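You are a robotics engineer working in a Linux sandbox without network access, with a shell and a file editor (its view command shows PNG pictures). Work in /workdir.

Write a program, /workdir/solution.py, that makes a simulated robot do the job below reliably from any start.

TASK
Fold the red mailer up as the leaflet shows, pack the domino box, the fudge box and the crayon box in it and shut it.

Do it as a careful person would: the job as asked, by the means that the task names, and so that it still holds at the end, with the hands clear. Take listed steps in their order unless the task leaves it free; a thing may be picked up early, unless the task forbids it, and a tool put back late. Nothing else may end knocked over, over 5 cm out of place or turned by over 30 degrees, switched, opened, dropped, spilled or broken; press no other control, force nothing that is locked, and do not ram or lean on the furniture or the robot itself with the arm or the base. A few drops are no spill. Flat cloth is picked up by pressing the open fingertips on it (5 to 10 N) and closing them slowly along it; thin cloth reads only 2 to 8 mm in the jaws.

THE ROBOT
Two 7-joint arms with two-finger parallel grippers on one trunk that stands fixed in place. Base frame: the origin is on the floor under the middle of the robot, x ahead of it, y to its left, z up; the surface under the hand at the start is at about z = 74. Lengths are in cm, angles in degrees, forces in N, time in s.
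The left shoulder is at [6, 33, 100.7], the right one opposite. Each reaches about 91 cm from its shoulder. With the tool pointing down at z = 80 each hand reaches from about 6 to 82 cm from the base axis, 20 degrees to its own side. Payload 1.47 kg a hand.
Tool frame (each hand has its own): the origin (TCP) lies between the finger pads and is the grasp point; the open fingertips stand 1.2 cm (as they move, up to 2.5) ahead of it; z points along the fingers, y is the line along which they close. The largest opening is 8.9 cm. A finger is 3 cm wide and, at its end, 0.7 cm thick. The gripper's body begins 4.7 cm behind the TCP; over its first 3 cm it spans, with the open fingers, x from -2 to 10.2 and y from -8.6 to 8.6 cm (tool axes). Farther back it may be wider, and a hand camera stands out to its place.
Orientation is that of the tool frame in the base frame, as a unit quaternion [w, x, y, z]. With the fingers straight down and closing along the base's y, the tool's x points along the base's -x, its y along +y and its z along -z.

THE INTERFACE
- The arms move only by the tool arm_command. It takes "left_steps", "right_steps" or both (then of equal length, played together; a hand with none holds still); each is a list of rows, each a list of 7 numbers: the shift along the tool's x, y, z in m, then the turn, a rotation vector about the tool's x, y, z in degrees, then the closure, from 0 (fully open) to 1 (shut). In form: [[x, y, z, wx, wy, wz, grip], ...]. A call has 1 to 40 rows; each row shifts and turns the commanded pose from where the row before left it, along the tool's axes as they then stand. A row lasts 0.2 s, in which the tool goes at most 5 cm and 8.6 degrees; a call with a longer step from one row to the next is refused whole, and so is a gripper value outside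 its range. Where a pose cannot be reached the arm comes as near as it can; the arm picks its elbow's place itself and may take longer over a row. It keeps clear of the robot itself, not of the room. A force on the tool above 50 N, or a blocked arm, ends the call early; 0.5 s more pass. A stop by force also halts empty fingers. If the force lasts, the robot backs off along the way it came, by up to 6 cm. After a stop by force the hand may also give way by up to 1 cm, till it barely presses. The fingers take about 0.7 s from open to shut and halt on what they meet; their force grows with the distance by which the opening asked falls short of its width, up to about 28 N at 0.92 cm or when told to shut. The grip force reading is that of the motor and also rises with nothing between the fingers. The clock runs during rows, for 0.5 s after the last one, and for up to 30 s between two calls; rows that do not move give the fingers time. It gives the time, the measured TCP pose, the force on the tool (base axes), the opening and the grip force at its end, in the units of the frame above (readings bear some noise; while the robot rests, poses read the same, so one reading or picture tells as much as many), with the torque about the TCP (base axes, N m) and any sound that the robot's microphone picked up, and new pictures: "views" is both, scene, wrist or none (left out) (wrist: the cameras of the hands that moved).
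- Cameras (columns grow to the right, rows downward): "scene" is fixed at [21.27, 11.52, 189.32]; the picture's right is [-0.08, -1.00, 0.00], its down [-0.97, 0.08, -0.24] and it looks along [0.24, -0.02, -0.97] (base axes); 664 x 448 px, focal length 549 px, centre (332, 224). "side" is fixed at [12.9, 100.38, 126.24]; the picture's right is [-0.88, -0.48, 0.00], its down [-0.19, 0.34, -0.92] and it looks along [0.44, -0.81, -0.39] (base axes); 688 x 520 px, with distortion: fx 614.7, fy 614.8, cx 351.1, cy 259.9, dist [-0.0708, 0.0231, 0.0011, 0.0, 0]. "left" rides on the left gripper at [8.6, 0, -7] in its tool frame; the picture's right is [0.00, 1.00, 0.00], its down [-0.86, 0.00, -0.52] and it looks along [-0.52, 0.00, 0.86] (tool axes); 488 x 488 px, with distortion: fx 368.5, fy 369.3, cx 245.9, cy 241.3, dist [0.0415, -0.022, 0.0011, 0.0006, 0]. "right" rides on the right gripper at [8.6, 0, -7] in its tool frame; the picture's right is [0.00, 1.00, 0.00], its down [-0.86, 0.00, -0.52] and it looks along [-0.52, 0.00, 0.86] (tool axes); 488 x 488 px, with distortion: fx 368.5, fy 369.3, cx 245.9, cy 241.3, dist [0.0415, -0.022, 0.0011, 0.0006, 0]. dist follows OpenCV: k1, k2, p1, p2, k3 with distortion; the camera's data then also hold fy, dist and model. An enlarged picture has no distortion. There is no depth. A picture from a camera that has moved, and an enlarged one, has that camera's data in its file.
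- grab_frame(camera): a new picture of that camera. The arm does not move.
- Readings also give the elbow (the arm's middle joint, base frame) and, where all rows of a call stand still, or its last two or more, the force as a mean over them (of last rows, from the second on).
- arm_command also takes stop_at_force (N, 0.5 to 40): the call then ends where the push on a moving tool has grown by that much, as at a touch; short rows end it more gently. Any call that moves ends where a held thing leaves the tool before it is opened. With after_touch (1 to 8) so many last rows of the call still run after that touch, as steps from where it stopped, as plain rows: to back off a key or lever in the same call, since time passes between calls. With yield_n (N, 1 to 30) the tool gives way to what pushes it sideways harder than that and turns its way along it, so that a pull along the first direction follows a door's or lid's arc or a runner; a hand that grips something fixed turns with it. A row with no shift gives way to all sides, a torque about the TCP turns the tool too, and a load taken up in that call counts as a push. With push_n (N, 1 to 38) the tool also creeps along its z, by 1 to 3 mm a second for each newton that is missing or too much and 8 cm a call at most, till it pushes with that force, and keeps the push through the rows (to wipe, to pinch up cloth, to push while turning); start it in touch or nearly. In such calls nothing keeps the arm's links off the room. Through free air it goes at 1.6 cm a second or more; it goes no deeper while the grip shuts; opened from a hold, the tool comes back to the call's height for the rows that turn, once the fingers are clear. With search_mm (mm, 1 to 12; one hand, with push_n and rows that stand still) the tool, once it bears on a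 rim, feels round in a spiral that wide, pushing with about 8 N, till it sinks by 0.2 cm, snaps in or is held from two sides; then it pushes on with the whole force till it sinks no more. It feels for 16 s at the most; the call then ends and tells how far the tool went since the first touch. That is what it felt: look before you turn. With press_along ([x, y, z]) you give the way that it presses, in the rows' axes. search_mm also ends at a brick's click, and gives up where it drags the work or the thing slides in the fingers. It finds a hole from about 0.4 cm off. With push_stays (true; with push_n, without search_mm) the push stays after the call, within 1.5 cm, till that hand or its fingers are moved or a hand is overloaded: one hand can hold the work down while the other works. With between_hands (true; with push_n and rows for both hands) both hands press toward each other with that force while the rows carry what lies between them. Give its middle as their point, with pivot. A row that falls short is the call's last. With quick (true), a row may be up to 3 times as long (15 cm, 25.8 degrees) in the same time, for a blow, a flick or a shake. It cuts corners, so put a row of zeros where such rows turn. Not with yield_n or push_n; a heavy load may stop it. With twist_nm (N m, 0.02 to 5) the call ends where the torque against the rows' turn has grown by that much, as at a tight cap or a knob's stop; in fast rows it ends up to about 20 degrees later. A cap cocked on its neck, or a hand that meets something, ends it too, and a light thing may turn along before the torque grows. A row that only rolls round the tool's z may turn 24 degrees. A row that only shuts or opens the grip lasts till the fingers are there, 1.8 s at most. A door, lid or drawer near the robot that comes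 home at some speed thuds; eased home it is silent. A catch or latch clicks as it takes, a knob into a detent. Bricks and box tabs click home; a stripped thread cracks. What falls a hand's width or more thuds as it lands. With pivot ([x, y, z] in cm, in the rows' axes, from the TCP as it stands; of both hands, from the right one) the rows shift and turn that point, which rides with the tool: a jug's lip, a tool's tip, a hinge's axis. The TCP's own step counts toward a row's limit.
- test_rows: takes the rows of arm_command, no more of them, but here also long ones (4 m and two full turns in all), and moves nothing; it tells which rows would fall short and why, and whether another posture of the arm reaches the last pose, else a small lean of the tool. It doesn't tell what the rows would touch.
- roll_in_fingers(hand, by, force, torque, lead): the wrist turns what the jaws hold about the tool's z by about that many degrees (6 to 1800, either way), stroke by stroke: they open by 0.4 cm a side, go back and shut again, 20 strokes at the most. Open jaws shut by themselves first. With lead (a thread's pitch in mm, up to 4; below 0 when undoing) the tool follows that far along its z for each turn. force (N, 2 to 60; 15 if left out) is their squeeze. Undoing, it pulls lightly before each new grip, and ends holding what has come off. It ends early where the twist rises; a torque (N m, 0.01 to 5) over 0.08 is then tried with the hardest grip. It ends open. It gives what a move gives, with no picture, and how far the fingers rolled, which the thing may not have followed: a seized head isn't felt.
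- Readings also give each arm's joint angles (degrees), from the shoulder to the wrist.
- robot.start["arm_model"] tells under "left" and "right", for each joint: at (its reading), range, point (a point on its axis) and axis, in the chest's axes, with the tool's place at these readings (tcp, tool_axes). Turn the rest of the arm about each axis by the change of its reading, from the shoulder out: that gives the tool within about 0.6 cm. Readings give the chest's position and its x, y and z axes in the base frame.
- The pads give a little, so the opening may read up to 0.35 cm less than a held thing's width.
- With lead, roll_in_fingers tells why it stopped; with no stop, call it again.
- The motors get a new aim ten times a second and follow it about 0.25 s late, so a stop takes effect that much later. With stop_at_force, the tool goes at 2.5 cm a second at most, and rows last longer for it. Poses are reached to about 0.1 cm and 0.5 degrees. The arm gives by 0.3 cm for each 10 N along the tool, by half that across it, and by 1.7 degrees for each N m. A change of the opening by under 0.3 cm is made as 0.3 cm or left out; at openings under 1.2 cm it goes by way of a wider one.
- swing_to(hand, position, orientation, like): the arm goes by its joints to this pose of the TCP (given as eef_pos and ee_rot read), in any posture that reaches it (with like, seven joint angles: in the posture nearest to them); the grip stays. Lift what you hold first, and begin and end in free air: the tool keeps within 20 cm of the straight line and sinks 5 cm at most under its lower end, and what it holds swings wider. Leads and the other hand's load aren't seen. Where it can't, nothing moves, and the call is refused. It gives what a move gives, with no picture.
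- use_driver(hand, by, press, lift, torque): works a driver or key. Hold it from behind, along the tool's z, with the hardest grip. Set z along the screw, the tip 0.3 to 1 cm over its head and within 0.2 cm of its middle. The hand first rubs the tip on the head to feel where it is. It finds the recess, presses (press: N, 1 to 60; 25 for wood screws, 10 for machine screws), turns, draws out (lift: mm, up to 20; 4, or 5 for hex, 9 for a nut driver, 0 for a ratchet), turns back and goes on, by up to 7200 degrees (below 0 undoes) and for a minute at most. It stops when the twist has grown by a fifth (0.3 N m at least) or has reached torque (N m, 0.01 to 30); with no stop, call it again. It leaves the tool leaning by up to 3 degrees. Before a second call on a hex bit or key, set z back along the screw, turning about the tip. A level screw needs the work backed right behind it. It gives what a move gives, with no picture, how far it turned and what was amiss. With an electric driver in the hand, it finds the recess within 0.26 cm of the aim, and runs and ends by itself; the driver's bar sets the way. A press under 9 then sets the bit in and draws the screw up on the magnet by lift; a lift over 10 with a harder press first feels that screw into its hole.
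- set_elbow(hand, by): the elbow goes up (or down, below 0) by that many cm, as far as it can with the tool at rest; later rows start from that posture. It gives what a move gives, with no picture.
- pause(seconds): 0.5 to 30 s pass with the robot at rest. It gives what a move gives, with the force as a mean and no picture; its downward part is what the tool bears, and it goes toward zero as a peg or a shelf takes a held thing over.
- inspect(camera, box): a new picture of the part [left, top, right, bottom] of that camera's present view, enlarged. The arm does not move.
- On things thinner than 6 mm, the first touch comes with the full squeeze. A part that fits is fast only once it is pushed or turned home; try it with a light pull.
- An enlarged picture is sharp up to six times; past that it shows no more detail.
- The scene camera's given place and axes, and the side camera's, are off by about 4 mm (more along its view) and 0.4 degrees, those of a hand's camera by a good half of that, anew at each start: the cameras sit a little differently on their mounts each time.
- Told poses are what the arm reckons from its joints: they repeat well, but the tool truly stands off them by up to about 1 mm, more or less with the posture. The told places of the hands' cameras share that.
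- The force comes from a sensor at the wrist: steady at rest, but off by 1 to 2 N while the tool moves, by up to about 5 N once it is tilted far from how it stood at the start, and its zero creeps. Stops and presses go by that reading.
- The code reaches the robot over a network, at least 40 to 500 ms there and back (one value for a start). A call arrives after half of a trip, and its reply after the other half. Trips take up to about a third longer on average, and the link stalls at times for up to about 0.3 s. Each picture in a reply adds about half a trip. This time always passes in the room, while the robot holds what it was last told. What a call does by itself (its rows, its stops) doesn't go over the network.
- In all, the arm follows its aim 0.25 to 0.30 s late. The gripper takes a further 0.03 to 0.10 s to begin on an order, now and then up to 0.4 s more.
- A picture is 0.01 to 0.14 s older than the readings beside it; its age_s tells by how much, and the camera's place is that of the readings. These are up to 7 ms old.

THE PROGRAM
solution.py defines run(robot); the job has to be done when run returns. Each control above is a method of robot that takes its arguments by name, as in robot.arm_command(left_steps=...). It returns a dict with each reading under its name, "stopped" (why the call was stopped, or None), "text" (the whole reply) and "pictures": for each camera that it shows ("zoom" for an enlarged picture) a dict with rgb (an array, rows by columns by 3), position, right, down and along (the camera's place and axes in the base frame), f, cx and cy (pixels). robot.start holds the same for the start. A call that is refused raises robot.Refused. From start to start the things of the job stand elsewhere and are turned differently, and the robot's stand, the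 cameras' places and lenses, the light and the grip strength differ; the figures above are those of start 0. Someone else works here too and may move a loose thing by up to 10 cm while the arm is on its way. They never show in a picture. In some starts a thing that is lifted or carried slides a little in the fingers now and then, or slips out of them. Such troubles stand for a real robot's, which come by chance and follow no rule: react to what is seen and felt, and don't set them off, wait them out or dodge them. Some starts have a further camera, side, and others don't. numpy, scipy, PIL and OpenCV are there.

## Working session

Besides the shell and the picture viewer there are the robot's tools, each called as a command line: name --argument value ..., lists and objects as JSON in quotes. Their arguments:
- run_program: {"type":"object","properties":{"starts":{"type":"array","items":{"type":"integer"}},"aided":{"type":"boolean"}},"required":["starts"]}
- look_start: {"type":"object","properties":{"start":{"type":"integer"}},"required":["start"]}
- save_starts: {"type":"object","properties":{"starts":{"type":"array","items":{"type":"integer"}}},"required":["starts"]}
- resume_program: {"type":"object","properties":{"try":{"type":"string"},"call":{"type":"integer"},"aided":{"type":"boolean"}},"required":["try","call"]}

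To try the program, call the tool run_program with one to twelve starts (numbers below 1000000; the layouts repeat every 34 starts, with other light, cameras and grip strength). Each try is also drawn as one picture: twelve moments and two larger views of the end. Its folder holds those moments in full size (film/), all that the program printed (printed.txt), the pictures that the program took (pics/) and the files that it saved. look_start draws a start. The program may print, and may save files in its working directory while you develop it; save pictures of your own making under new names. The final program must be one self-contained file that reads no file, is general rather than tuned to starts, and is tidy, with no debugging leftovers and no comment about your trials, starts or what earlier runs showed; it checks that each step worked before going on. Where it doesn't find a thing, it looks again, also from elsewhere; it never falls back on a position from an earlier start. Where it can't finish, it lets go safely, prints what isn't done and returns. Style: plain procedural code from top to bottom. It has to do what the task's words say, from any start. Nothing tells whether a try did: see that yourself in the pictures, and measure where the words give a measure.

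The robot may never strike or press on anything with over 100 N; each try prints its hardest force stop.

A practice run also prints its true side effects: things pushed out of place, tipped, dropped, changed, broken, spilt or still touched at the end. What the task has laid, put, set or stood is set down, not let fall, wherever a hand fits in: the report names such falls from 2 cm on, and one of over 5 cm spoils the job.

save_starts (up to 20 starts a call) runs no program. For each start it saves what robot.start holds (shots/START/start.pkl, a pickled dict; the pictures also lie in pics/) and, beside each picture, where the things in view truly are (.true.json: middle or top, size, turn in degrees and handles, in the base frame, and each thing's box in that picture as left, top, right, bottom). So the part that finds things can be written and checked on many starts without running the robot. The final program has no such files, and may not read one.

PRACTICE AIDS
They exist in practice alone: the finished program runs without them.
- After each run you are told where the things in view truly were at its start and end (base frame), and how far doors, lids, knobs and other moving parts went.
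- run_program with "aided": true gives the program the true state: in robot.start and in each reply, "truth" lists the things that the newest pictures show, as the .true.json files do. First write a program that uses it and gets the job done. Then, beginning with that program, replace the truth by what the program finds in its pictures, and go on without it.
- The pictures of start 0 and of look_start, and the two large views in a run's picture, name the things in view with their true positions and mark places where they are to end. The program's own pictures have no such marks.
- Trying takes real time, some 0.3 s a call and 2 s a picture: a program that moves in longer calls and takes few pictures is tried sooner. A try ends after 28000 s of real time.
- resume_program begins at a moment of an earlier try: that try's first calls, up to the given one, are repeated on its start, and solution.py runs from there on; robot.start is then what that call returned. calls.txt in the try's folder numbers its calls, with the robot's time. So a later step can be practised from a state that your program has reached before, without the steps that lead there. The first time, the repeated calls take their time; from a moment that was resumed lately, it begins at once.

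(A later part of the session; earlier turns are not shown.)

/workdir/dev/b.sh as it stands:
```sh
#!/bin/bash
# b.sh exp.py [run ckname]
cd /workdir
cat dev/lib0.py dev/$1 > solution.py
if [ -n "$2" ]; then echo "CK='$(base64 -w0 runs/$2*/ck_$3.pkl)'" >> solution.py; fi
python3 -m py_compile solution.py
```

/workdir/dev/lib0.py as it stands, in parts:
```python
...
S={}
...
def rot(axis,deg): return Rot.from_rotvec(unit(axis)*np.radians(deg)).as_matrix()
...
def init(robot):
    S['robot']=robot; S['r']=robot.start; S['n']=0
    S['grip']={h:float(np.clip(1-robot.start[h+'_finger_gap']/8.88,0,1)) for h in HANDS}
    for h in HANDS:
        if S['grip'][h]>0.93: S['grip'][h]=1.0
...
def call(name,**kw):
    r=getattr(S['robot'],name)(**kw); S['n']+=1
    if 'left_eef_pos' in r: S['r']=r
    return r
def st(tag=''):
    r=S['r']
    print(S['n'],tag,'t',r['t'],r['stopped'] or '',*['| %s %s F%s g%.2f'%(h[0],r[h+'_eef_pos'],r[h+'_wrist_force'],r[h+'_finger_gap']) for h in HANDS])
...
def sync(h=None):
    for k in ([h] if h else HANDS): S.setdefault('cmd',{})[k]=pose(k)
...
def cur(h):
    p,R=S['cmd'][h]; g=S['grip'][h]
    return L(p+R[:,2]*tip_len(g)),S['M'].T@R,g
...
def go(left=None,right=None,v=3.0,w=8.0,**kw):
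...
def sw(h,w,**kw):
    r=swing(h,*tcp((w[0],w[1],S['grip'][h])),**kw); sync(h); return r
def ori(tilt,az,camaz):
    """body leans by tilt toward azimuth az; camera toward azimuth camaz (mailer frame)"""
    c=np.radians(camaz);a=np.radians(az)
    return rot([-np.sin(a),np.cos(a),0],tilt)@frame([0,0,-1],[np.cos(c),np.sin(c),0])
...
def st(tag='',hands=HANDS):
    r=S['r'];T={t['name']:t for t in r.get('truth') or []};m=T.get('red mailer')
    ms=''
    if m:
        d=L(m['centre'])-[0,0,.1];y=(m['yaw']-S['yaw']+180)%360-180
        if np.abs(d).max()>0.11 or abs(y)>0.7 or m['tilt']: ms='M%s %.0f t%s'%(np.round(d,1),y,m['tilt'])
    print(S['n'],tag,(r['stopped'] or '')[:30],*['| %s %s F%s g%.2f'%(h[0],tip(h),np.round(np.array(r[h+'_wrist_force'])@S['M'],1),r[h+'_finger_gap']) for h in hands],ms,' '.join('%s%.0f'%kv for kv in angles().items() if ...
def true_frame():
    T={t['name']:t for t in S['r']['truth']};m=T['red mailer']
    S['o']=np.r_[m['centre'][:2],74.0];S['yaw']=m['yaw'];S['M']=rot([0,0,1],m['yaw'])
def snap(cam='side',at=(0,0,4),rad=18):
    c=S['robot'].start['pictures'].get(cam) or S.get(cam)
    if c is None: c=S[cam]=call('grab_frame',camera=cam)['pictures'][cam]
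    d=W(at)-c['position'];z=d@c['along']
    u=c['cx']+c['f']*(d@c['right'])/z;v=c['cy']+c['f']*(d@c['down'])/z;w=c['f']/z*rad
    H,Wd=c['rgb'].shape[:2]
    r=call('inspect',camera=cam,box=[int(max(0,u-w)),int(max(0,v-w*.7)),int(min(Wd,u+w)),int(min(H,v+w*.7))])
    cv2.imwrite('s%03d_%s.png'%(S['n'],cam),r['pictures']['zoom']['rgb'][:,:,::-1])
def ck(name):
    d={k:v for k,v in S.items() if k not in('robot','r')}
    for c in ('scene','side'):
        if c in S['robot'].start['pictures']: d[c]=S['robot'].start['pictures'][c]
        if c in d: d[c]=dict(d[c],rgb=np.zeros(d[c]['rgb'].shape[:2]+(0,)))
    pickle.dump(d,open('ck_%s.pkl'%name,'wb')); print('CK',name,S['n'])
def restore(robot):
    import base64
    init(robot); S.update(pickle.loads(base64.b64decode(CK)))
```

resume_program --try "006_start30" --call 10 --aided true

```text
start 30: the program ran to its end; ended at 34 s after 18 calls; force stops 0; side effects: mailer is still touched; picture: runs/008_start30/film.png
truly, at the start (base frame, cm): red mailer middle [50.0, 9.2, 74.1], turned -76.0 degrees; domino box middle [45.7, -30.0, 74.8], turned 128.0 degrees; red mailer inside top [50.4, 9.3, 74.3], turned -76.0 degrees; fudge box middle [57.9, 43.7, 74.8], turned -127.0 degrees; crayon box middle [69.4, -9.2, 74.8], turned 143.0 degrees; red mailer left wall top middle [46.1, 24.7, 74.1], turned to 0.0 degrees (shut 90.0, open 0.0); red mailer left inner wall middle [45.2, 28.5, 74.1], turned to 0.0 degrees (shut 90.0, open 0.0); red mailer left outer wall middle [47.1, 20.9, 74.1], turned to -0.0 degrees (shut 90.0, open 0.0); red mailer left back ear middle [55.9, 21.3, 74.1], turned to 0.0 degrees (shut 90.0, open 0.0); red mailer left front ear middle [39.1, 17.1, 74.1], turned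 to -0.0 degrees (shut 90.0, open 0.0); red mailer right inner wall middle [54.9, -10.0, 74.1], turned to 0.0 degrees (shut 90.0, open 0.0); red mailer right wall top middle [53.9, -6.3, 74.1], turned to 0.0 degrees (shut 90.0, open 0.0); red mailer right front ear middle [44.2, -2.8, 74.1], turned to -0.0 degrees (shut 90.0, open 0.0); red mailer right outer wall middle [53.0, -2.4, 74.1], turned to -0.0 degrees (shut 90.0, open 0.0); red mailer left lid wing middle [64.4, 23.1, 74.1], turned to 0.0 degrees (shut 90.0, open 0.0); red mailer back wall middle [58.6, 11.4, 74.1], turned to -0.0 degrees (shut 90.0, open 0.0)
truly, at the end (base frame, cm): red mailer middle [50.2, 9.2, 74.1], turned -76.0 degrees; domino box middle [45.7, -30.0, 74.8], turned 128.0 degrees; red mailer inside top [50.6, 9.3, 74.3], turned -76.0 degrees; fudge box middle [57.9, 43.7, 74.8], turned -127.0 degrees; crayon box middle [69.4, -9.2, 74.8], turned 143.0 degrees; red mailer left outer wall middle [47.2, 20.8, 74.1], turned to 0.0 degrees (shut 90.0, open 0.0); red mailer front wall middle [41.7, 7.0, 74.2], turned to 0.9 degrees (shut 90.0, open 0.0); red mailer right front ear middle [44.4, -2.9, 74.2], turned to -0.0 degrees (shut 90.0, open 0.0); red mailer left back ear middle [56.0, 21.3, 74.2], turned to 0.0 degrees (shut 90.0, open 0.0); red mailer back wall middle [58.7, 11.4, 74.1], turned to 0.0 degrees (shut 90.0, open 0.0); red mailer left wall top middle [46.2, 24.7, 74.2], turned to -0.0 degrees (shut 90.0, open 0.0); red mailer right outer wall middle [53.2, -2.4, 74.2], turned to 0.0 degrees (shut 90.0, open 0.0); red mailer left front ear middle [39.2, 17.0, 74.2], turned to 0.0 degrees (shut 90.0, open 0.0); red mailer right wall top middle [54.2, -6.3, 74.2], turned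 to -0.0 degrees (shut 90.0, open 0.0); red mailer left inner wall middle [45.2, 28.5, 74.2], turned to -0.0 degrees (shut 90.0, open 0.0); red mailer left lid wing middle [64.5, 23.1, 74.2], turned to 0.0 degrees (shut 90.0, open 0.0)
truly, parts that move: red mailer left wall top turns from 90 (shut) to 0 (open) degrees: 0 at the start, 0 to 0 on the way, -0 at the end; red mailer left inner wall turns from 90 (shut) to 0 (open) degrees: 0 at the start, 0 to 0 on the way, -0 at the end; red mailer left outer wall turns from 90 (shut) to 0 (open) degrees: -0 at the start, -0 to -0 on the way, 0 at the end; red mailer left back ear turns from 90 (shut) to 0 (open) degrees: 0 at the start, 0 to 0 on the way, 0 at the end; red mailer left front ear turns from 90 (shut) to 0 (open) degrees: -0 at the start, -0 to -0 on the way, 0 at the end; red mailer right inner wall turns from 90 (shut) to 0 (open) degrees: 0 at the start, 0 to 0 on the way, 0 at the end; red mailer right wall top turns from 90 (shut) to 0 (open) degrees: 0 at the start, 0 to 0 on the way, -0 at the end; red mailer right front ear turns from 90 (shut) to 0 (open) degrees: -0 at the start, -0 to -0 on the way, -0 at the end
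13 0.2  | r [ 5.01 -8.72  0.43] F[ 0.  -0.6  0.1] g8.87  
14 0.1  | r [ 5.03 -8.63  0.34] F[-0.2 -1.1  1.1] g8.87  
15 0  | r [ 5.03 -8.63  0.33] F[ 0.1 -0.8  2.4] g8.87  
16 -12.5  | r [ 5.04 -8.24  0.32] F[-0.4 -2.1  3.2] g8.87  
17 -12.4  | r [ 5.07 -8.11  0.34] F[-0.1 -2.2  3.5] g8.87  
18 -12.3  | r [ 5.07 -8.1   0.34] F[-0.3 -2.3  3.5] g8.87  
19 -12.2  | r [ 5.1  -7.96  0.34] F[-0.3 -2.   3.4] g8.87  
20 -12.1  | r [ 5.06 -7.88  0.33] F[ 0.  -3.2  3.6] g8.87  
23 2  | r [ 5.12 -7.82  0.51] F[ 0.5 -1.5 -0.5] g8.87  F1
24 5  | r [ 5.06 -7.74  0.94] F[ 0.2 -0.3  0.4] g8.87 M[ 0.   0.2 -0. ] 0 t0 F1
25 10  | r [ 5.11 -7.64  1.47] F[ 0.3 -0.3  0.4] g8.87 M[ 0.   0.2 -0. ] 0 t0 F1
26 20  | r [ 5.   -7.35  2.74] F[ 0.8 -0.6  0. ] g8.87 M[ 0.   0.2 -0. ] 0 t0 F1
27 30  | r [ 5.01 -6.82  3.84] F[ 0.5 -0.4  0. ] g8.87 M[ 0.   0.2 -0. ] 0 t0 F1
CK b 28
```

```bash
cd /workdir; cat > dev/e3.py <<'E'
def run(robot):
    restore(robot)
    RR=ori(4,-90,0)
    ey=RR[:,1]*np.sign(RR[1,1])
    P=lambda p:(np.array(p)+ey*4.44,RR,0)
    p,RL,g=cur('left')
    go(right=([4,-13,2],RR,1),left=(p-[0,0,.4],RL,1),v=0.5);st()
    go(right=P([4,-13,2]),v=0.5)
    go(right=P([4,-13,.03]),v=0.5)
    for y in (-12.2,-12.1,-12.0,-11.9,-11.8):
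        go(right=P([4,y,.03]),v=0.5); st(y,['right'])
    def arc(a,r): return [4,-5.05-r*np.cos(np.radians(a)),.03+r*np.sin(np.radians(a))]
    for a in (2,5,10,20,30):
        go(right=P(arc(a,6.75)),v=0.4); st(a,['right'])
    snap('side',(2,-10,3),8)
    ck('b')
E
dev/b.sh e3.py 006 a
```

```text
(no output)
```

resume_program --try "006_start30" --call 10 --aided true

```text
start 30: the program ran to its end; ended at 32 s after 14 calls; force stops 0; side effects: mailer is still touched; picture: runs/009_start30/film.png
truly, at the start (base frame, cm): red mailer middle [50.0, 9.2, 74.1], turned -76.0 degrees; domino box middle [45.7, -30.0, 74.8], turned 128.0 degrees; red mailer inside top [50.4, 9.3, 74.3], turned -76.0 degrees; fudge box middle [57.9, 43.7, 74.8], turned -127.0 degrees; crayon box middle [69.4, -9.2, 74.8], turned 143.0 degrees; red mailer left wall top middle [46.1, 24.7, 74.1], turned to 0.0 degrees (shut 90.0, open 0.0); red mailer left inner wall middle [45.2, 28.5, 74.1], turned to 0.0 degrees (shut 90.0, open 0.0); red mailer left outer wall middle [47.1, 20.9, 74.1], turned to -0.0 degrees (shut 90.0, open 0.0); red mailer left back ear middle [55.9, 21.3, 74.1], turned to 0.0 degrees (shut 90.0, open 0.0); red mailer left front ear middle [39.1, 17.1, 74.1], turned to -0.0 degrees (shut 90.0, open 0.0); red mailer right inner wall middle [54.9, -10.0, 74.1], turned to 0.0 degrees (shut 90.0, open 0.0); red mailer right wall top middle [53.9, -6.3, 74.1], turned to 0.0 degrees (shut 90.0, open 0.0); red mailer right front ear middle [44.2, -2.8, 74.1], turned to -0.0 degrees (shut 90.0, open 0.0); red mailer right outer wall middle [53.0, -2.4, 74.1], turned to -0.0 degrees (shut 90.0, open 0.0); red mailer left lid wing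 middle [64.4, 23.1, 74.1], turned to 0.0 degrees (shut 90.0, open 0.0); red mailer back wall middle [58.6, 11.4, 74.1], turned to -0.0 degrees (shut 90.0, open 0.0)
truly, at the end (base frame, cm): red mailer middle [50.4, 9.2, 74.1], turned -75.0 degrees; domino box middle [45.7, -30.0, 74.8], turned 128.0 degrees; red mailer inside top [50.8, 9.3, 74.3], turned -75.0 degrees; fudge box middle [57.9, 43.7, 74.8], turned -127.0 degrees; crayon box middle [69.4, -9.2, 74.8], turned 143.0 degrees; red mailer front wall middle [41.9, 7.0, 74.2], turned to 0.3 degrees (shut 90.0, open 0.0); red mailer left outer wall middle [47.3, 20.8, 74.1], turned to 0.0 degrees (shut 90.0, open 0.0); red mailer left back ear middle [56.1, 21.4, 74.2], turned to 0.0 degrees (shut 90.0, open 0.0); red mailer right front ear middle [44.6, -2.9, 74.2], turned to -0.0 degrees (shut 90.0, open 0.0); red mailer back wall middle [58.9, 11.5, 74.1], turned to 0.0 degrees (shut 90.0, open 0.0); red mailer left wall top middle [46.3, 24.7, 74.2], turned to -0.0 degrees (shut 90.0, open 0.0); red mailer right outer wall middle [53.4, -2.4, 74.2], turned to 0.0 degrees (shut 90.0, open 0.0); red mailer left front ear middle [39.4, 17.0, 74.2], turned to 0.0 degrees (shut 90.0, open 0.0); red mailer left inner wall middle [45.3, 28.4, 74.2], turned to -0.0 degrees (shut 90.0, open 0.0); red mailer right wall top middle [54.4, -6.2, 74.2], turned to -0.0 degrees (shut 90.0, open 0.0); red mailer left lid wing middle [64.6, 23.2, 74.2], turned to 0.0 degrees (shut 90.0, open 0.0)
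truly, parts that move: red mailer left wall top turns from 90 (shut) to 0 (open) degrees: 0 at the start, 0 to 0 on the way, -0 at the end; red mailer left inner wall turns from 90 (shut) to 0 (open) degrees: 0 at the start, 0 to 0 on the way, -0 at the end; red mailer left outer wall turns from 90 (shut) to 0 (open) degrees: -0 at the start, -0 to -0 on the way, 0 at the end; red mailer left back ear turns from 90 (shut) to 0 (open) degrees: 0 at the start, 0 to 0 on the way, 0 at the end; red mailer left front ear turns from 90 (shut) to 0 (open) degrees: -0 at the start, -0 to -0 on the way, 0 at the end; red mailer right inner wall turns from 90 (shut) to 0 (open) degrees: 0 at the start, 0 to 0 on the way, 0 at the end; red mailer right wall top turns from 90 (shut) to 0 (open) degrees: 0 at the start, 0 to 0 on the way, -0 at the end; red mailer right front ear turns from 90 (shut) to 0 (open) degrees: -0 at the start, -0 to -0 on the way, -0 at the end
11   | l [-5.07  2.13  0.66] F[-4.5 -5.3 15.8] g0.00 | r [  4.03 -13.16   1.9 ] F[-0.1 -0.2  0.3] g0.00  
14 -12.2  | r [ 4.   -7.91  0.36] F[-0.3 -2.   3.2] g8.87  
15 -12.1  | r [ 4.01 -7.83  0.34] F[-0.6 -4.1  3.8] g8.87  
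16 -12.0  | r [ 4.02 -7.81  0.34] F[-0.3 -5.   4.4] g8.87  
17 -11.9  | r [ 4.05 -7.72  0.32] F[ 0.4 -5.9  4.9] g8.91 M[ 0.   0.2 -0. ] 0 t0 
18 -11.8  | r [ 4.06 -7.69  0.31] F[ 0.3 -6.2  5.1] g8.91 M[ 0.   0.2 -0. ] 0 t0 
19 2  | r [ 4.09 -7.6   0.38] F[ 1.5 -4.7  0.3] g8.87 M[ 0.1  0.3 -0. ] 1 t0 
20 5  | r [ 4.14 -7.58  0.66] F[ 1.6 -3.5 -0.2] g8.87 M[ 0.1  0.4 -0. ] 1 t0 F2
21 10  | r [ 4.12 -7.52  1.23] F[ 1.  -2.7 -0.7] g8.87 M[0.1 0.4 0.1] 1 t0 F6
22 20  | r [ 4.06 -7.07  2.57] F[ 0.3 -0.5  0.5] g8.87 M[ 0.1  0.4 -0. ] 1 t0 
23 30  | r [ 4.06 -6.52  3.61] F[-0.  -0.2  0.4] g8.87 M[ 0.1  0.4 -0. ] 1 t0 
CK b 24
```

```bash
cd /workdir; cat > dev/e3.py <<'E'
def pad(p,R,g,side):
    """pose whose finger on 'side' has its pad edge at p"""
    ey=R[:,1]*np.sign(R[:,1]@np.array(side,float))
    return (np.array(p,float)-ey*4.44*(1-g),R,g)
def run(robot):
    init(robot); true_frame(); sync()
    RL=ori(45,180,0); RR=ori(4,-90,0)
    sw('left',([-5,0,10],RL));sw('right',([8,-10,10],RR))
    print(S['r']['left_joint angles'],S['r']['right_joint angles'])
    P=lambda p,t=4:pad(p,ori(t,-90,0),0,[0,-1,0])
    go(left=([-1,0,2.5],RL,0),right=P([4,-13.5,2]))
    go(left=([-1,0,0],RL,0),stop_at_force=3,v=0.2);st()
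    go(left=(cur('left')[0]-[0,0,.8],RL,0),right=P([4,-13,.08]),v=.5);st()
    ck('a')
    go(right=P([4,-12.0,.08]),v=0.3); st('',['right'])
    def arc(a,r): return [4,-5.15-r*np.cos(np.radians(a)),.08+r*np.sin(np.radians(a))]
    for a in (5,10,20,30):
        go(right=P(arc(a,6.85-a*.02),4+a*.7),v=0.4,w=3); st(a,['right'])
    snap('side',(2,-6,5),12)
    ck('b')
E
dev/b.sh e3.py
```

```text
(no output)
```

run_program --starts '[30]' --aided true

```text
start 30: the program ran to its end; ended at 19 s after 11 calls; force stops 0; side effects: mailer is still touched; picture: runs/010_start30/film.png
truly, at the start (base frame, cm): red mailer middle [50.0, 9.2, 74.1], turned -76.0 degrees; domino box middle [45.7, -30.0, 74.8], turned 128.0 degrees; red mailer inside top [50.4, 9.3, 74.3], turned -76.0 degrees; fudge box middle [57.9, 43.7, 74.8], turned -127.0 degrees; crayon box middle [69.4, -9.2, 74.8], turned 143.0 degrees; red mailer left wall top middle [46.1, 24.7, 74.1], turned to 0.0 degrees (shut 90.0, open 0.0); red mailer left inner wall middle [45.2, 28.5, 74.1], turned to 0.0 degrees (shut 90.0, open 0.0); red mailer left outer wall middle [47.1, 20.9, 74.1], turned to -0.0 degrees (shut 90.0, open 0.0); red mailer left back ear middle [55.9, 21.3, 74.1], turned to 0.0 degrees (shut 90.0, open 0.0); red mailer left front ear middle [39.1, 17.1, 74.1], turned to -0.0 degrees (shut 90.0, open 0.0); red mailer right inner wall middle [54.9, -10.0, 74.1], turned to 0.0 degrees (shut 90.0, open 0.0); red mailer right wall top middle [53.9, -6.3, 74.1], turned to 0.0 degrees (shut 90.0, open 0.0); red mailer right front ear middle [44.2, -2.8, 74.1], turned to -0.0 degrees (shut 90.0, open 0.0); red mailer right outer wall middle [53.0, -2.4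, 74.1], turned to -0.0 degrees (shut 90.0, open 0.0); red mailer left lid wing middle [64.4, 23.1, 74.1], turned to 0.0 degrees (shut 90.0, open 0.0); red mailer back wall middle [58.6, 11.4, 74.1], turned to -0.0 degrees (shut 90.0, open 0.0)
truly, at the end (base frame, cm): red mailer middle [50.1, 9.2, 74.1], turned -76.0 degrees; domino box middle [45.7, -30.0, 74.8], turned 128.0 degrees; red mailer inside top [50.5, 9.3, 74.3], turned -76.0 degrees; fudge box middle [57.9, 43.7, 74.8], turned -127.0 degrees; crayon box middle [69.4, -9.2, 74.8], turned 143.0 degrees; red mailer front wall middle [41.6, 7.1, 74.1], turned to 0.0 degrees (shut 90.0, open 0.0); red mailer right front ear middle [44.2, -2.9, 74.2], turned to 0.0 degrees (shut 90.0, open 0.0); red mailer back wall middle [58.6, 11.4, 74.1], turned to 0.0 degrees (shut 90.0, open 0.0); red mailer left outer wall middle [47.1, 20.9, 74.1], turned to 0.0 degrees (shut 90.0, open 0.0); red mailer left back ear middle [56.0, 21.3, 74.1], turned to 0.0 degrees (shut 90.0, open 0.0); red mailer left front ear middle [39.2, 17.1, 74.2], turned to 0.0 degrees (shut 90.0, open 0.0); red mailer right outer wall middle [53.0, -2.4, 74.1], turned to 0.0 degrees (shut 90.0, open 0.0); red mailer left wall top middle [46.2, 24.7, 74.2], turned to -0.0 degrees (shut 90.0, open 0.0); red mailer right back ear middle [61.0, 1.4, 74.2], turned to 0.0 degrees (shut 90.0, open 0.0); red mailer right wall top middle [54.0, -6.3, 74.2], turned to -0.0 degrees (shut 90.0, open 0.0); red mailer lid middle [67.0, 13.5, 74.2], turned to -0.0 degrees (shut 90.0, open 0.0)
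truly, parts that move: red mailer left wall top turns from 90 (shut) to 0 (open) degrees: 0 at the start, 0 to 0 on the way, -0 at the end; red mailer left inner wall turns from 90 (shut) to 0 (open) degrees: 0 at the start, 0 to 0 on the way, 0 at the end; red mailer left outer wall turns from 90 (shut) to 0 (open) degrees: -0 at the start, -0 to -0 on the way, 0 at the end; red mailer left back ear turns from 90 (shut) to 0 (open) degrees: 0 at the start, 0 to 0 on the way, 0 at the end; red mailer left front ear turns from 90 (shut) to 0 (open) degrees: -0 at the start, -0 to -0 on the way, 0 at the end; red mailer right inner wall turns from 90 (shut) to 0 (open) degrees: 0 at the start, 0 to 0 on the way, 0 at the end; red mailer right wall top turns from 90 (shut) to 0 (open) degrees: 0 at the start, 0 to 0 on the way, -0 at the end; red mailer right front ear turns from 90 (shut) to 0 (open) degrees: -0 at the start, -0 to -0 on the way, 0 at the end
[1.1, 5.4, 9.1, 139.8, 74.7, 40.9, -128.3] [114.9, 37.6, -78.6, 123.9, 45.5, 53.1, 86.3]
   >> 4 ["stopped in row 8 (left hand): the force on the tool changed by as much as was asked; the commanded pose now lies on the row's line, as far along as the tool got"]
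4  stopped in row 8 (left hand):  | l [-0.92 -0.02  1.35] F[-0.9 -0.7  0.3] g8.87 | r [ 3.97 -9.1   2.35] F[-0.2 -0.4  0.1] g8.87  
5   | l [-0.89  0.01  1.3 ] F[-4.2 -5.2 15.6] g8.91 | r [ 4.   -8.63  0.4 ] F[ 0.  -0.7  0.2] g8.87  
CK a 5
6   | r [ 3.92 -7.65  0.58] F[-0.2 -2.1  3.2] g8.87  
7 5  | r [ 3.98 -7.5   1.29] F[ 0.2 -0.4  0.2] g8.87  
8 10  | r [ 3.96 -7.36  2.14] F[ 0.6 -0.4 -0.3] g8.87  
9 20  | r [ 3.99 -7.    3.68] F[ 0.2 -0.1  0.5] g8.87  
10 30  | r [ 4.02 -6.57  5.1 ] F[ 1.  -0.7  0.6] g8.87  
CK b 11
```

```bash
cd /workdir; cat >> dev/lib0.py <<'E'
def pad(p,R,g,side):
    """pose whose finger on 'side' has its pad edge at p"""
    ey=R[:,1]*np.sign(R[:,1]@np.array(side,float))
    return (np.array(p,float)-ey*4.44*(1-g),R,g)
def cs(a): return np.cos(np.radians(a))
def sn(a): return np.sin(np.radians(a))
E
cat > dev/e3.py <<'E'
def run(robot):
    restore(robot)
    P=lambda p,t=3:pad(p,ori(t,-90,0),0,[0,-1,0])
    go(right=P([4,-13,-.1]),v=.5);st()
    go(right=P([4,-11.9,-.1]),v=0.3); st('',['right'])
    def arc(a,r): return [4,-5.15-r*cs(a),r*sn(a)]
    for a in (5,10,20,30):
        go(right=P(arc(a,6.75-a*.02),3+(a-5)*.7),v=0.4,w=3); st(a,['right'])
    snap('side',(2,-6,5),12)
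    ck('b')
E
dev/b.sh e3.py 010 a
```

```text
(no output)
```

resume_program --try "010_start30" --call 5 --aided true

```text
start 30: the program ran to its end; ended at 20 s after 7 calls; force stops 0; side effects: mailer is still touched; picture: runs/011_start30/film.png
truly, at the start (base frame, cm): red mailer middle [50.0, 9.2, 74.1], turned -76.0 degrees; domino box middle [45.7, -30.0, 74.8], turned 128.0 degrees; red mailer inside top [50.4, 9.3, 74.3], turned -76.0 degrees; fudge box middle [57.9, 43.7, 74.8], turned -127.0 degrees; crayon box middle [69.4, -9.2, 74.8], turned 143.0 degrees; red mailer left wall top middle [46.1, 24.7, 74.1], turned to 0.0 degrees (shut 90.0, open 0.0); red mailer left inner wall middle [45.2, 28.5, 74.1], turned to 0.0 degrees (shut 90.0, open 0.0); red mailer left outer wall middle [47.1, 20.9, 74.1], turned to -0.0 degrees (shut 90.0, open 0.0); red mailer left back ear middle [55.9, 21.3, 74.1], turned to 0.0 degrees (shut 90.0, open 0.0); red mailer left front ear middle [39.1, 17.1, 74.1], turned to -0.0 degrees (shut 90.0, open 0.0); red mailer right inner wall middle [54.9, -10.0, 74.1], turned to 0.0 degrees (shut 90.0, open 0.0); red mailer right wall top middle [53.9, -6.3, 74.1], turned to 0.0 degrees (shut 90.0, open 0.0); red mailer right front ear middle [44.2, -2.8, 74.1], turned to -0.0 degrees (shut 90.0, open 0.0); red mailer right outer wall middle [53.0, -2.4, 74.1], turned to -0.0 degrees (shut 90.0, open 0.0); red mailer left lid wing middle [64.4, 23.1, 74.1], turned to 0.0 degrees (shut 90.0, open 0.0); red mailer back wall middle [58.6, 11.4, 74.1], turned to -0.0 degrees (shut 90.0, open 0.0)
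truly, at the end (base frame, cm): red mailer middle [50.4, 9.3, 74.1], turned -75.0 degrees; domino box middle [45.7, -30.0, 74.8], turned 128.0 degrees; red mailer inside top [50.7, 9.4, 74.3], turned -75.0 degrees; fudge box middle [57.9, 43.7, 74.8], turned -127.0 degrees; crayon box middle [69.4, -9.2, 74.8], turned 143.0 degrees; red mailer front wall middle [41.9, 7.0, 74.1], turned to 0.0 degrees (shut 90.0, open 0.0); red mailer right front ear middle [44.6, -2.9, 74.2], turned to 0.0 degrees (shut 90.0, open 0.0); red mailer back wall middle [58.9, 11.5, 74.1], turned to -0.0 degrees (shut 90.0, open 0.0); red mailer left outer wall middle [47.3, 20.9, 74.2], turned to 0.0 degrees (shut 90.0, open 0.0); red mailer right outer wall middle [53.4, -2.3, 74.2], turned to 0.0 degrees (shut 90.0, open 0.0); red mailer left front ear middle [39.4, 17.0, 74.2], turned to 0.0 degrees (shut 90.0, open 0.0); red mailer left back ear middle [56.1, 21.4, 74.2], turned to 0.0 degrees (shut 90.0, open 0.0); red mailer left wall top middle [46.3, 24.7, 74.2], turned to -0.0 degrees (shut 90.0, open 0.0); red mailer right back ear middle [61.3, 1.5, 74.2], turned to 0.0 degrees (shut 90.0, open 0.0); red mailer right wall top middle [54.4, -6.2, 74.2], turned to 0.0 degrees (shut 90.0, open 0.0); red mailer lid middle [67.2, 13.7, 74.2], turned to 0.0 degrees (shut 90.0, open 0.0)
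truly, parts that move: red mailer left wall top turns from 90 (shut) to 0 (open) degrees: 0 at the start, 0 to 0 on the way, -0 at the end; red mailer left inner wall turns from 90 (shut) to 0 (open) degrees: 0 at the start, 0 to 0 on the way, 0 at the end; red mailer left outer wall turns from 90 (shut) to 0 (open) degrees: -0 at the start, -0 to -0 on the way, 0 at the end; red mailer left back ear turns from 90 (shut) to 0 (open) degrees: 0 at the start, 0 to 0 on the way, 0 at the end; red mailer left front ear turns from 90 (shut) to 0 (open) degrees: -0 at the start, -0 to -0 on the way, 0 at the end; red mailer right inner wall turns from 90 (shut) to 0 (open) degrees: 0 at the start, 0 to 0 on the way, 0 at the end; red mailer right wall top turns from 90 (shut) to 0 (open) degrees: 0 at the start, 0 to 0 on the way, 0 at the end; red mailer right front ear turns from 90 (shut) to 0 (open) degrees: -0 at the start, -0 to -0 on the way, 0 at the end
6   | l [-0.9   0.01  1.3 ] F[-4.5 -5.3 16. ] g8.91 | r [ 4.01 -8.6   0.24] F[ 0.4 -0.2  2. ] g8.87  
7   | r [ 3.95 -7.83  0.22] F[ 0.7 -5.8  4.2] g8.91  
8 5  | r [ 4.01 -7.66  0.64] F[ 0.9 -4.3  0. ] g8.87 M[ 0.1  0.3 -0. ] 1 t0 F3
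9 10  | r [ 4.   -7.52  1.49] F[ 1.  -4.4 -0.8] g8.87 M[-0.   0.3 -0. ] 1 t0 F8
10 20  | r [ 4.03 -6.82  3.3 ] F[ 0.3 -0.4  0.5] g8.87 M[-0.   0.4 -0. ] 1 t0 
11 30  | r [ 4.01 -6.37  4.64] F[ 0.5 -0.2  0.6] g8.87 M[-0.   0.4 -0. ] 1 t0 
CK b 12
```

```bash
cd /workdir; cat > dev/e3.py <<'E'
def run(robot):
    restore(robot)
    P=lambda p,t=2:pad(p,ori(t,-90,0),0,[0,-1,0])
    go(right=P([4,-13,-.1],3),v=.5)
    go(right=P([4,-11.9,-.1],3),v=0.3); st('',['right'])
    def arc(a,r): return [4,-5.15-r*cs(a),r*sn(a)]
    for a in (5,10,15,20,25,30,35,40,45):
        go(right=P(arc(a,6.8),0 if a<10 else -5),v=0.4,w=3); st(a,['right'])
    ck('b')
    snap('side',(2,-6,5),12)
E
dev/b.sh e3.py 010 a
```

```text
(no output)
```

resume_program --try "010_start30" --call 5 --aided true

```text
start 30: the program ran to its end; ended at 23 s after 12 calls; force stops 0; side effects: mailer is still touched; picture: runs/012_start30/film.png
truly, at the start (base frame, cm): red mailer middle [50.0, 9.2, 74.1], turned -76.0 degrees; domino box middle [45.7, -30.0, 74.8], turned 128.0 degrees; red mailer inside top [50.4, 9.3, 74.3], turned -76.0 degrees; fudge box middle [57.9, 43.7, 74.8], turned -127.0 degrees; crayon box middle [69.4, -9.2, 74.8], turned 143.0 degrees; red mailer left wall top middle [46.1, 24.7, 74.1], turned to 0.0 degrees (shut 90.0, open 0.0); red mailer left inner wall middle [45.2, 28.5, 74.1], turned to 0.0 degrees (shut 90.0, open 0.0); red mailer left outer wall middle [47.1, 20.9, 74.1], turned to -0.0 degrees (shut 90.0, open 0.0); red mailer left back ear middle [55.9, 21.3, 74.1], turned to 0.0 degrees (shut 90.0, open 0.0); red mailer left front ear middle [39.1, 17.1, 74.1], turned to -0.0 degrees (shut 90.0, open 0.0); red mailer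 right inner wall middle [54.9, -10.0, 74.1], turned to 0.0 degrees (shut 90.0, open 0.0); red mailer right wall top middle [53.9, -6.3, 74.1], turned to 0.0 degrees (shut 90.0, open 0.0); red mailer right front ear middle [44.2, -2.8, 74.1], turned to -0.0 degrees (shut 90.0, open 0.0); red mailer right outer wall middle [53.0, -2.4, 74.1], turned to -0.0 degrees (shut 90.0, open 0.0); red mailer left lid wing middle [64.4, 23.1, 74.1], turned to 0.0 degrees (shut 90.0, open 0.0); red mailer back wall middle [58.6, 11.4, 74.1], turned to -0.0 degrees (shut 90.0, open 0.0)
truly, at the end (base frame, cm): red mailer middle [50.2, 9.2, 74.1], turned -76.0 degrees; domino box middle [45.7, -30.0, 74.8], turned 128.0 degrees; red mailer inside top [50.6, 9.3, 74.3], turned -76.0 degrees; fudge box middle [57.9, 43.7, 74.8], turned -127.0 degrees; crayon box middle [69.4, -9.2, 74.8], turned 143.0 degrees; red mailer front wall middle [41.7, 7.0, 74.2], turned to 0.7 degrees (shut 90.0, open 0.0); red mailer right front ear middle [44.4, -2.9, 74.2], turned to 0.0 degrees (shut 90.0, open 0.0); red mailer back wall middle [58.8, 11.4, 74.1], turned to -0.0 degrees (shut 90.0, open 0.0); red mailer left outer wall middle [47.2, 20.9, 74.2], turned to 0.0 degrees (shut 90.0, open 0.0); red mailer right outer wall middle [53.2, -2.4, 74.2], turned to 0.0 degrees (shut 90.0, open 0.0); red mailer left front ear middle [39.3, 17.0, 74.2], turned to 0.0 degrees (shut 90.0, open 0.0); red mailer left back ear middle [56.0, 21.3, 74.2], turned to 0.0 degrees (shut 90.0, open 0.0); red mailer left wall top middle [46.2, 24.7, 74.2], turned to -0.0 degrees (shut 90.0, open 0.0); red mailer right wall top middle [54.2, -6.3, 74.2], turned to -0.0 degrees (shut 90.0, open 0.0); red mailer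 right back ear middle [61.2, 1.4, 74.2], turned to 0.0 degrees (shut 90.0, open 0.0); red mailer lid middle [67.1, 13.6, 74.2], turned to 0.0 degrees (shut 90.0, open 0.0)
truly, parts that move: red mailer left wall top turns from 90 (shut) to 0 (open) degrees: 0 at the start, 0 to 0 on the way, -0 at the end; red mailer left inner wall turns from 90 (shut) to 0 (open) degrees: 0 at the start, 0 to 0 on the way, 0 at the end; red mailer left outer wall turns from 90 (shut) to 0 (open) degrees: -0 at the start, -0 to -0 on the way, 0 at the end; red mailer left back ear turns from 90 (shut) to 0 (open) degrees: 0 at the start, 0 to 0 on the way, 0 at the end; red mailer left front ear turns from 90 (shut) to 0 (open) degrees: -0 at the start, -0 to -0 on the way, 0 at the end; red mailer right inner wall turns from 90 (shut) to 0 (open) degrees: 0 at the start, 0 to 0 on the way, 0 at the end; red mailer right wall top turns from 90 (shut) to 0 (open) degrees: 0 at the start, 0 to 0 on the way, -0 at the end; red mailer right front ear turns from 90 (shut) to 0 (open) degrees: -0 at the start, -0 to -0 on the way, 0 at the end
7   | r [ 3.95 -7.83  0.22] F[ 0.7 -5.8  4.2] g8.91  
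8 5  | r [ 3.99 -7.71  0.55] F[ 0.2 -3.4 -0.3] g8.87 M[ 0.   0.2 -0. ] 0 t0 F4
9 10  | r [ 3.94 -7.5   0.79] F[-0.4 -0.8 -0.4] g8.87 M[ 0.   0.2 -0. ] 0 t0 F1
10 15  | r [ 3.93 -7.37  1.43] F[-0.2 -0.3 -0.2] g8.87 M[ 0.   0.2 -0. ] 0 t0 F1
11 20  | r [ 3.98 -7.15  1.97] F[-0.3 -0.4 -0.2] g8.87 M[ 0.   0.2 -0. ] 0 t0 F1
12 25  | r [ 4.02 -6.94  2.5 ] F[-0.  -0.5  0.3] g8.87 M[ 0.   0.2 -0. ] 0 t0 F1
13 30  | r [ 3.99 -6.68  3.04] F[ 0.2 -0.6  0. ] g8.87 M[ 0.   0.2 -0. ] 0 t0 F1
14 35  | r [ 4.04 -6.35  3.53] F[-0.  -0.1  0.4] g8.87 M[ 0.   0.2 -0. ] 0 t0 F1
15 40  | r [ 3.91 -5.97  4.03] F[-0.4 -0.2 -0.2] g8.87 M[ 0.   0.2 -0. ] 0 t0 F1
16 45  | r [ 3.99 -5.61  4.45] F[-0.1 -0.2  0. ] g8.87 M[ 0.   0.2 -0. ] 0 t0 F1
CK b 16
```

```bash
cd /workdir; cat > dev/table.py <<'E'
import sys;sys.path.insert(0,'dev')
import cv2,json,numpy as np,pickle
def top(cam,x0=15,x1=115,y0=-70,y1=80,s=3,z=74):
    Y,X=np.meshgrid(np.arange(y1,y0,-1/s),np.arange(x1,x0,-1/s))
    P=np.stack([X,Y,X*0+z],-1)-cam['position']
    w=P@cam['along'];a=(P@cam['right'])/w;b=(P@cam['down'])/w
    if 'dist' in cam:
        k1,k2,p1,p2,k3=cam['dist'];r=a*a+b*b;q=1+k1*r+k2*r*r+k3*r**3
        a,b=a*q+2*p1*a*b+p2*(r+2*a*a),b*q+p1*(r+2*b*b)+2*p2*a*b
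    u=cam['cx']+cam['f']*a;v=cam['cy']+cam.get('fy',cam['f'])*b
    return cv2.remap(cam['rgb'],u.astype('f4')-.5,v.astype('f4')-.5,cv2.INTER_LINEAR)
if __name__=='__main__':
    ims=[]
    for s in range(34):
        d=pickle.load(open(f'shots/{s}/start.pkl','rb'))
        im=top(d['pictures']['scene'],s=2)[:,:,::-1].copy()
        for x in (30,50,70,90): cv2.line(im,(0,(115-x)*2),(8,(115-x)*2),(0,0,0),1);cv2.circle(im,(160,(115-x)*2),1,(255,255,0),-1)
        cv2.putText(im,str(s),(270,15),0,.5,(0,0,255),2);ims.append(im)
    ims.append(im*0)
    cv2.imwrite('tmp/m.png',np.vstack([np.hstack(ims[i*5:i*5+5]) for i in range(7)]))
E
python3 dev/table.py
```

```text
(no output)
```

View /workdir/tmp/m.png

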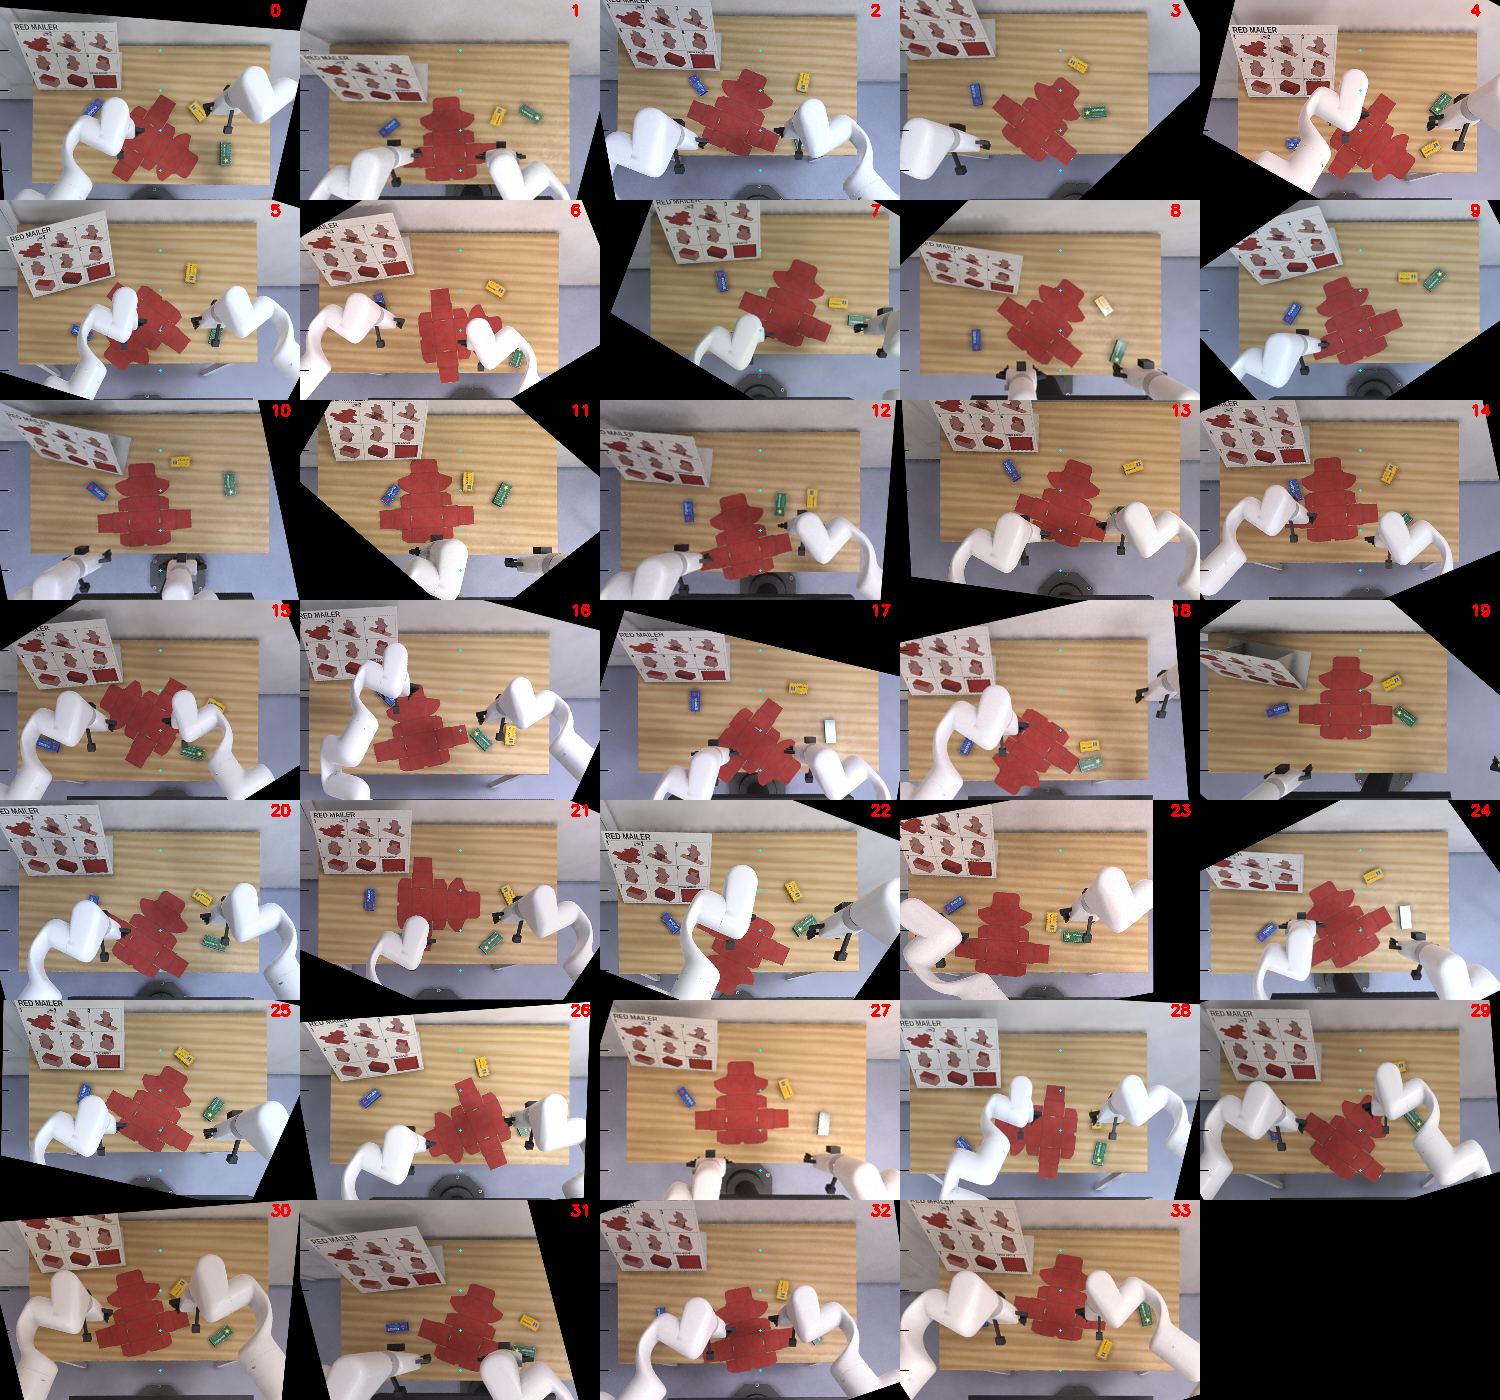

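```bash
cd /workdir; cat >> dev/lib0.py <<'E'
def set_frame(x,y,yaw):
    S['o']=np.array([x,y,74.0]);S['yaw']=yaw;S['M']=rot([0,0,1],yaw)
E
cat > dev/e3.py <<'E'
def run(robot):
    init(robot); true_frame(); sync()
    RL=ori(0,90,90)
    sw('left',([0,3,10],RL))
    go(left=([0,3,1],RL,0));go(left=([0,3,0],RL,0),v=.4);st()
    set_frame(43,9,-90)
    go(left=([0,3,0],RL,0),v=1,w=3);st()
    RL=ori(25,90,90)
    go(left=[([0,3,2],ori(0,90,90),0),([0,3,2],RL,0)]);go(left=([0,3,.3],RL,0),v=.4)
    RR=ori(45,-90,0)
    go(right=(cur('right')[0],cur('right')[1],1))
    sw('right',([4,-16,8],RR));print(S['r']['right_joint angles'])
    go(right=[([4,-14,-1.5],RR,1),([4,-11.5,-1.5],RR,1)],v=1.5);st()
    ck('a')
    def arc(a,r=6.3,d=.8): return [4,-5.15-r*cs(a)-d*sn(a),.15+r*sn(a)-d*cs(a)]
    R=lambda a: ori(45 if a<90 else 45-(a-90)*.4,-90,0)
    a0=0
    for a,back in((10,0),(20,0),(30,0),(45,0),(60,0),(90,20),(120,40),(150,60)):
        go(right=[(arc(b),R(b),1) for b in np.linspace(a0,a,10)]);st(a,['right'])
        go(right=[(arc(b),R(b),1) for b in np.linspace(a,back,10)]);st('back',['right'])
        a0=back
    call('pause',seconds=5);st('5s',[])
    call('pause',seconds=20);st('25s',[])
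    ck('b')
    snap('side',(2,-6,5),22)
E
dev/b.sh e3.py
```

```text
(no output)
```

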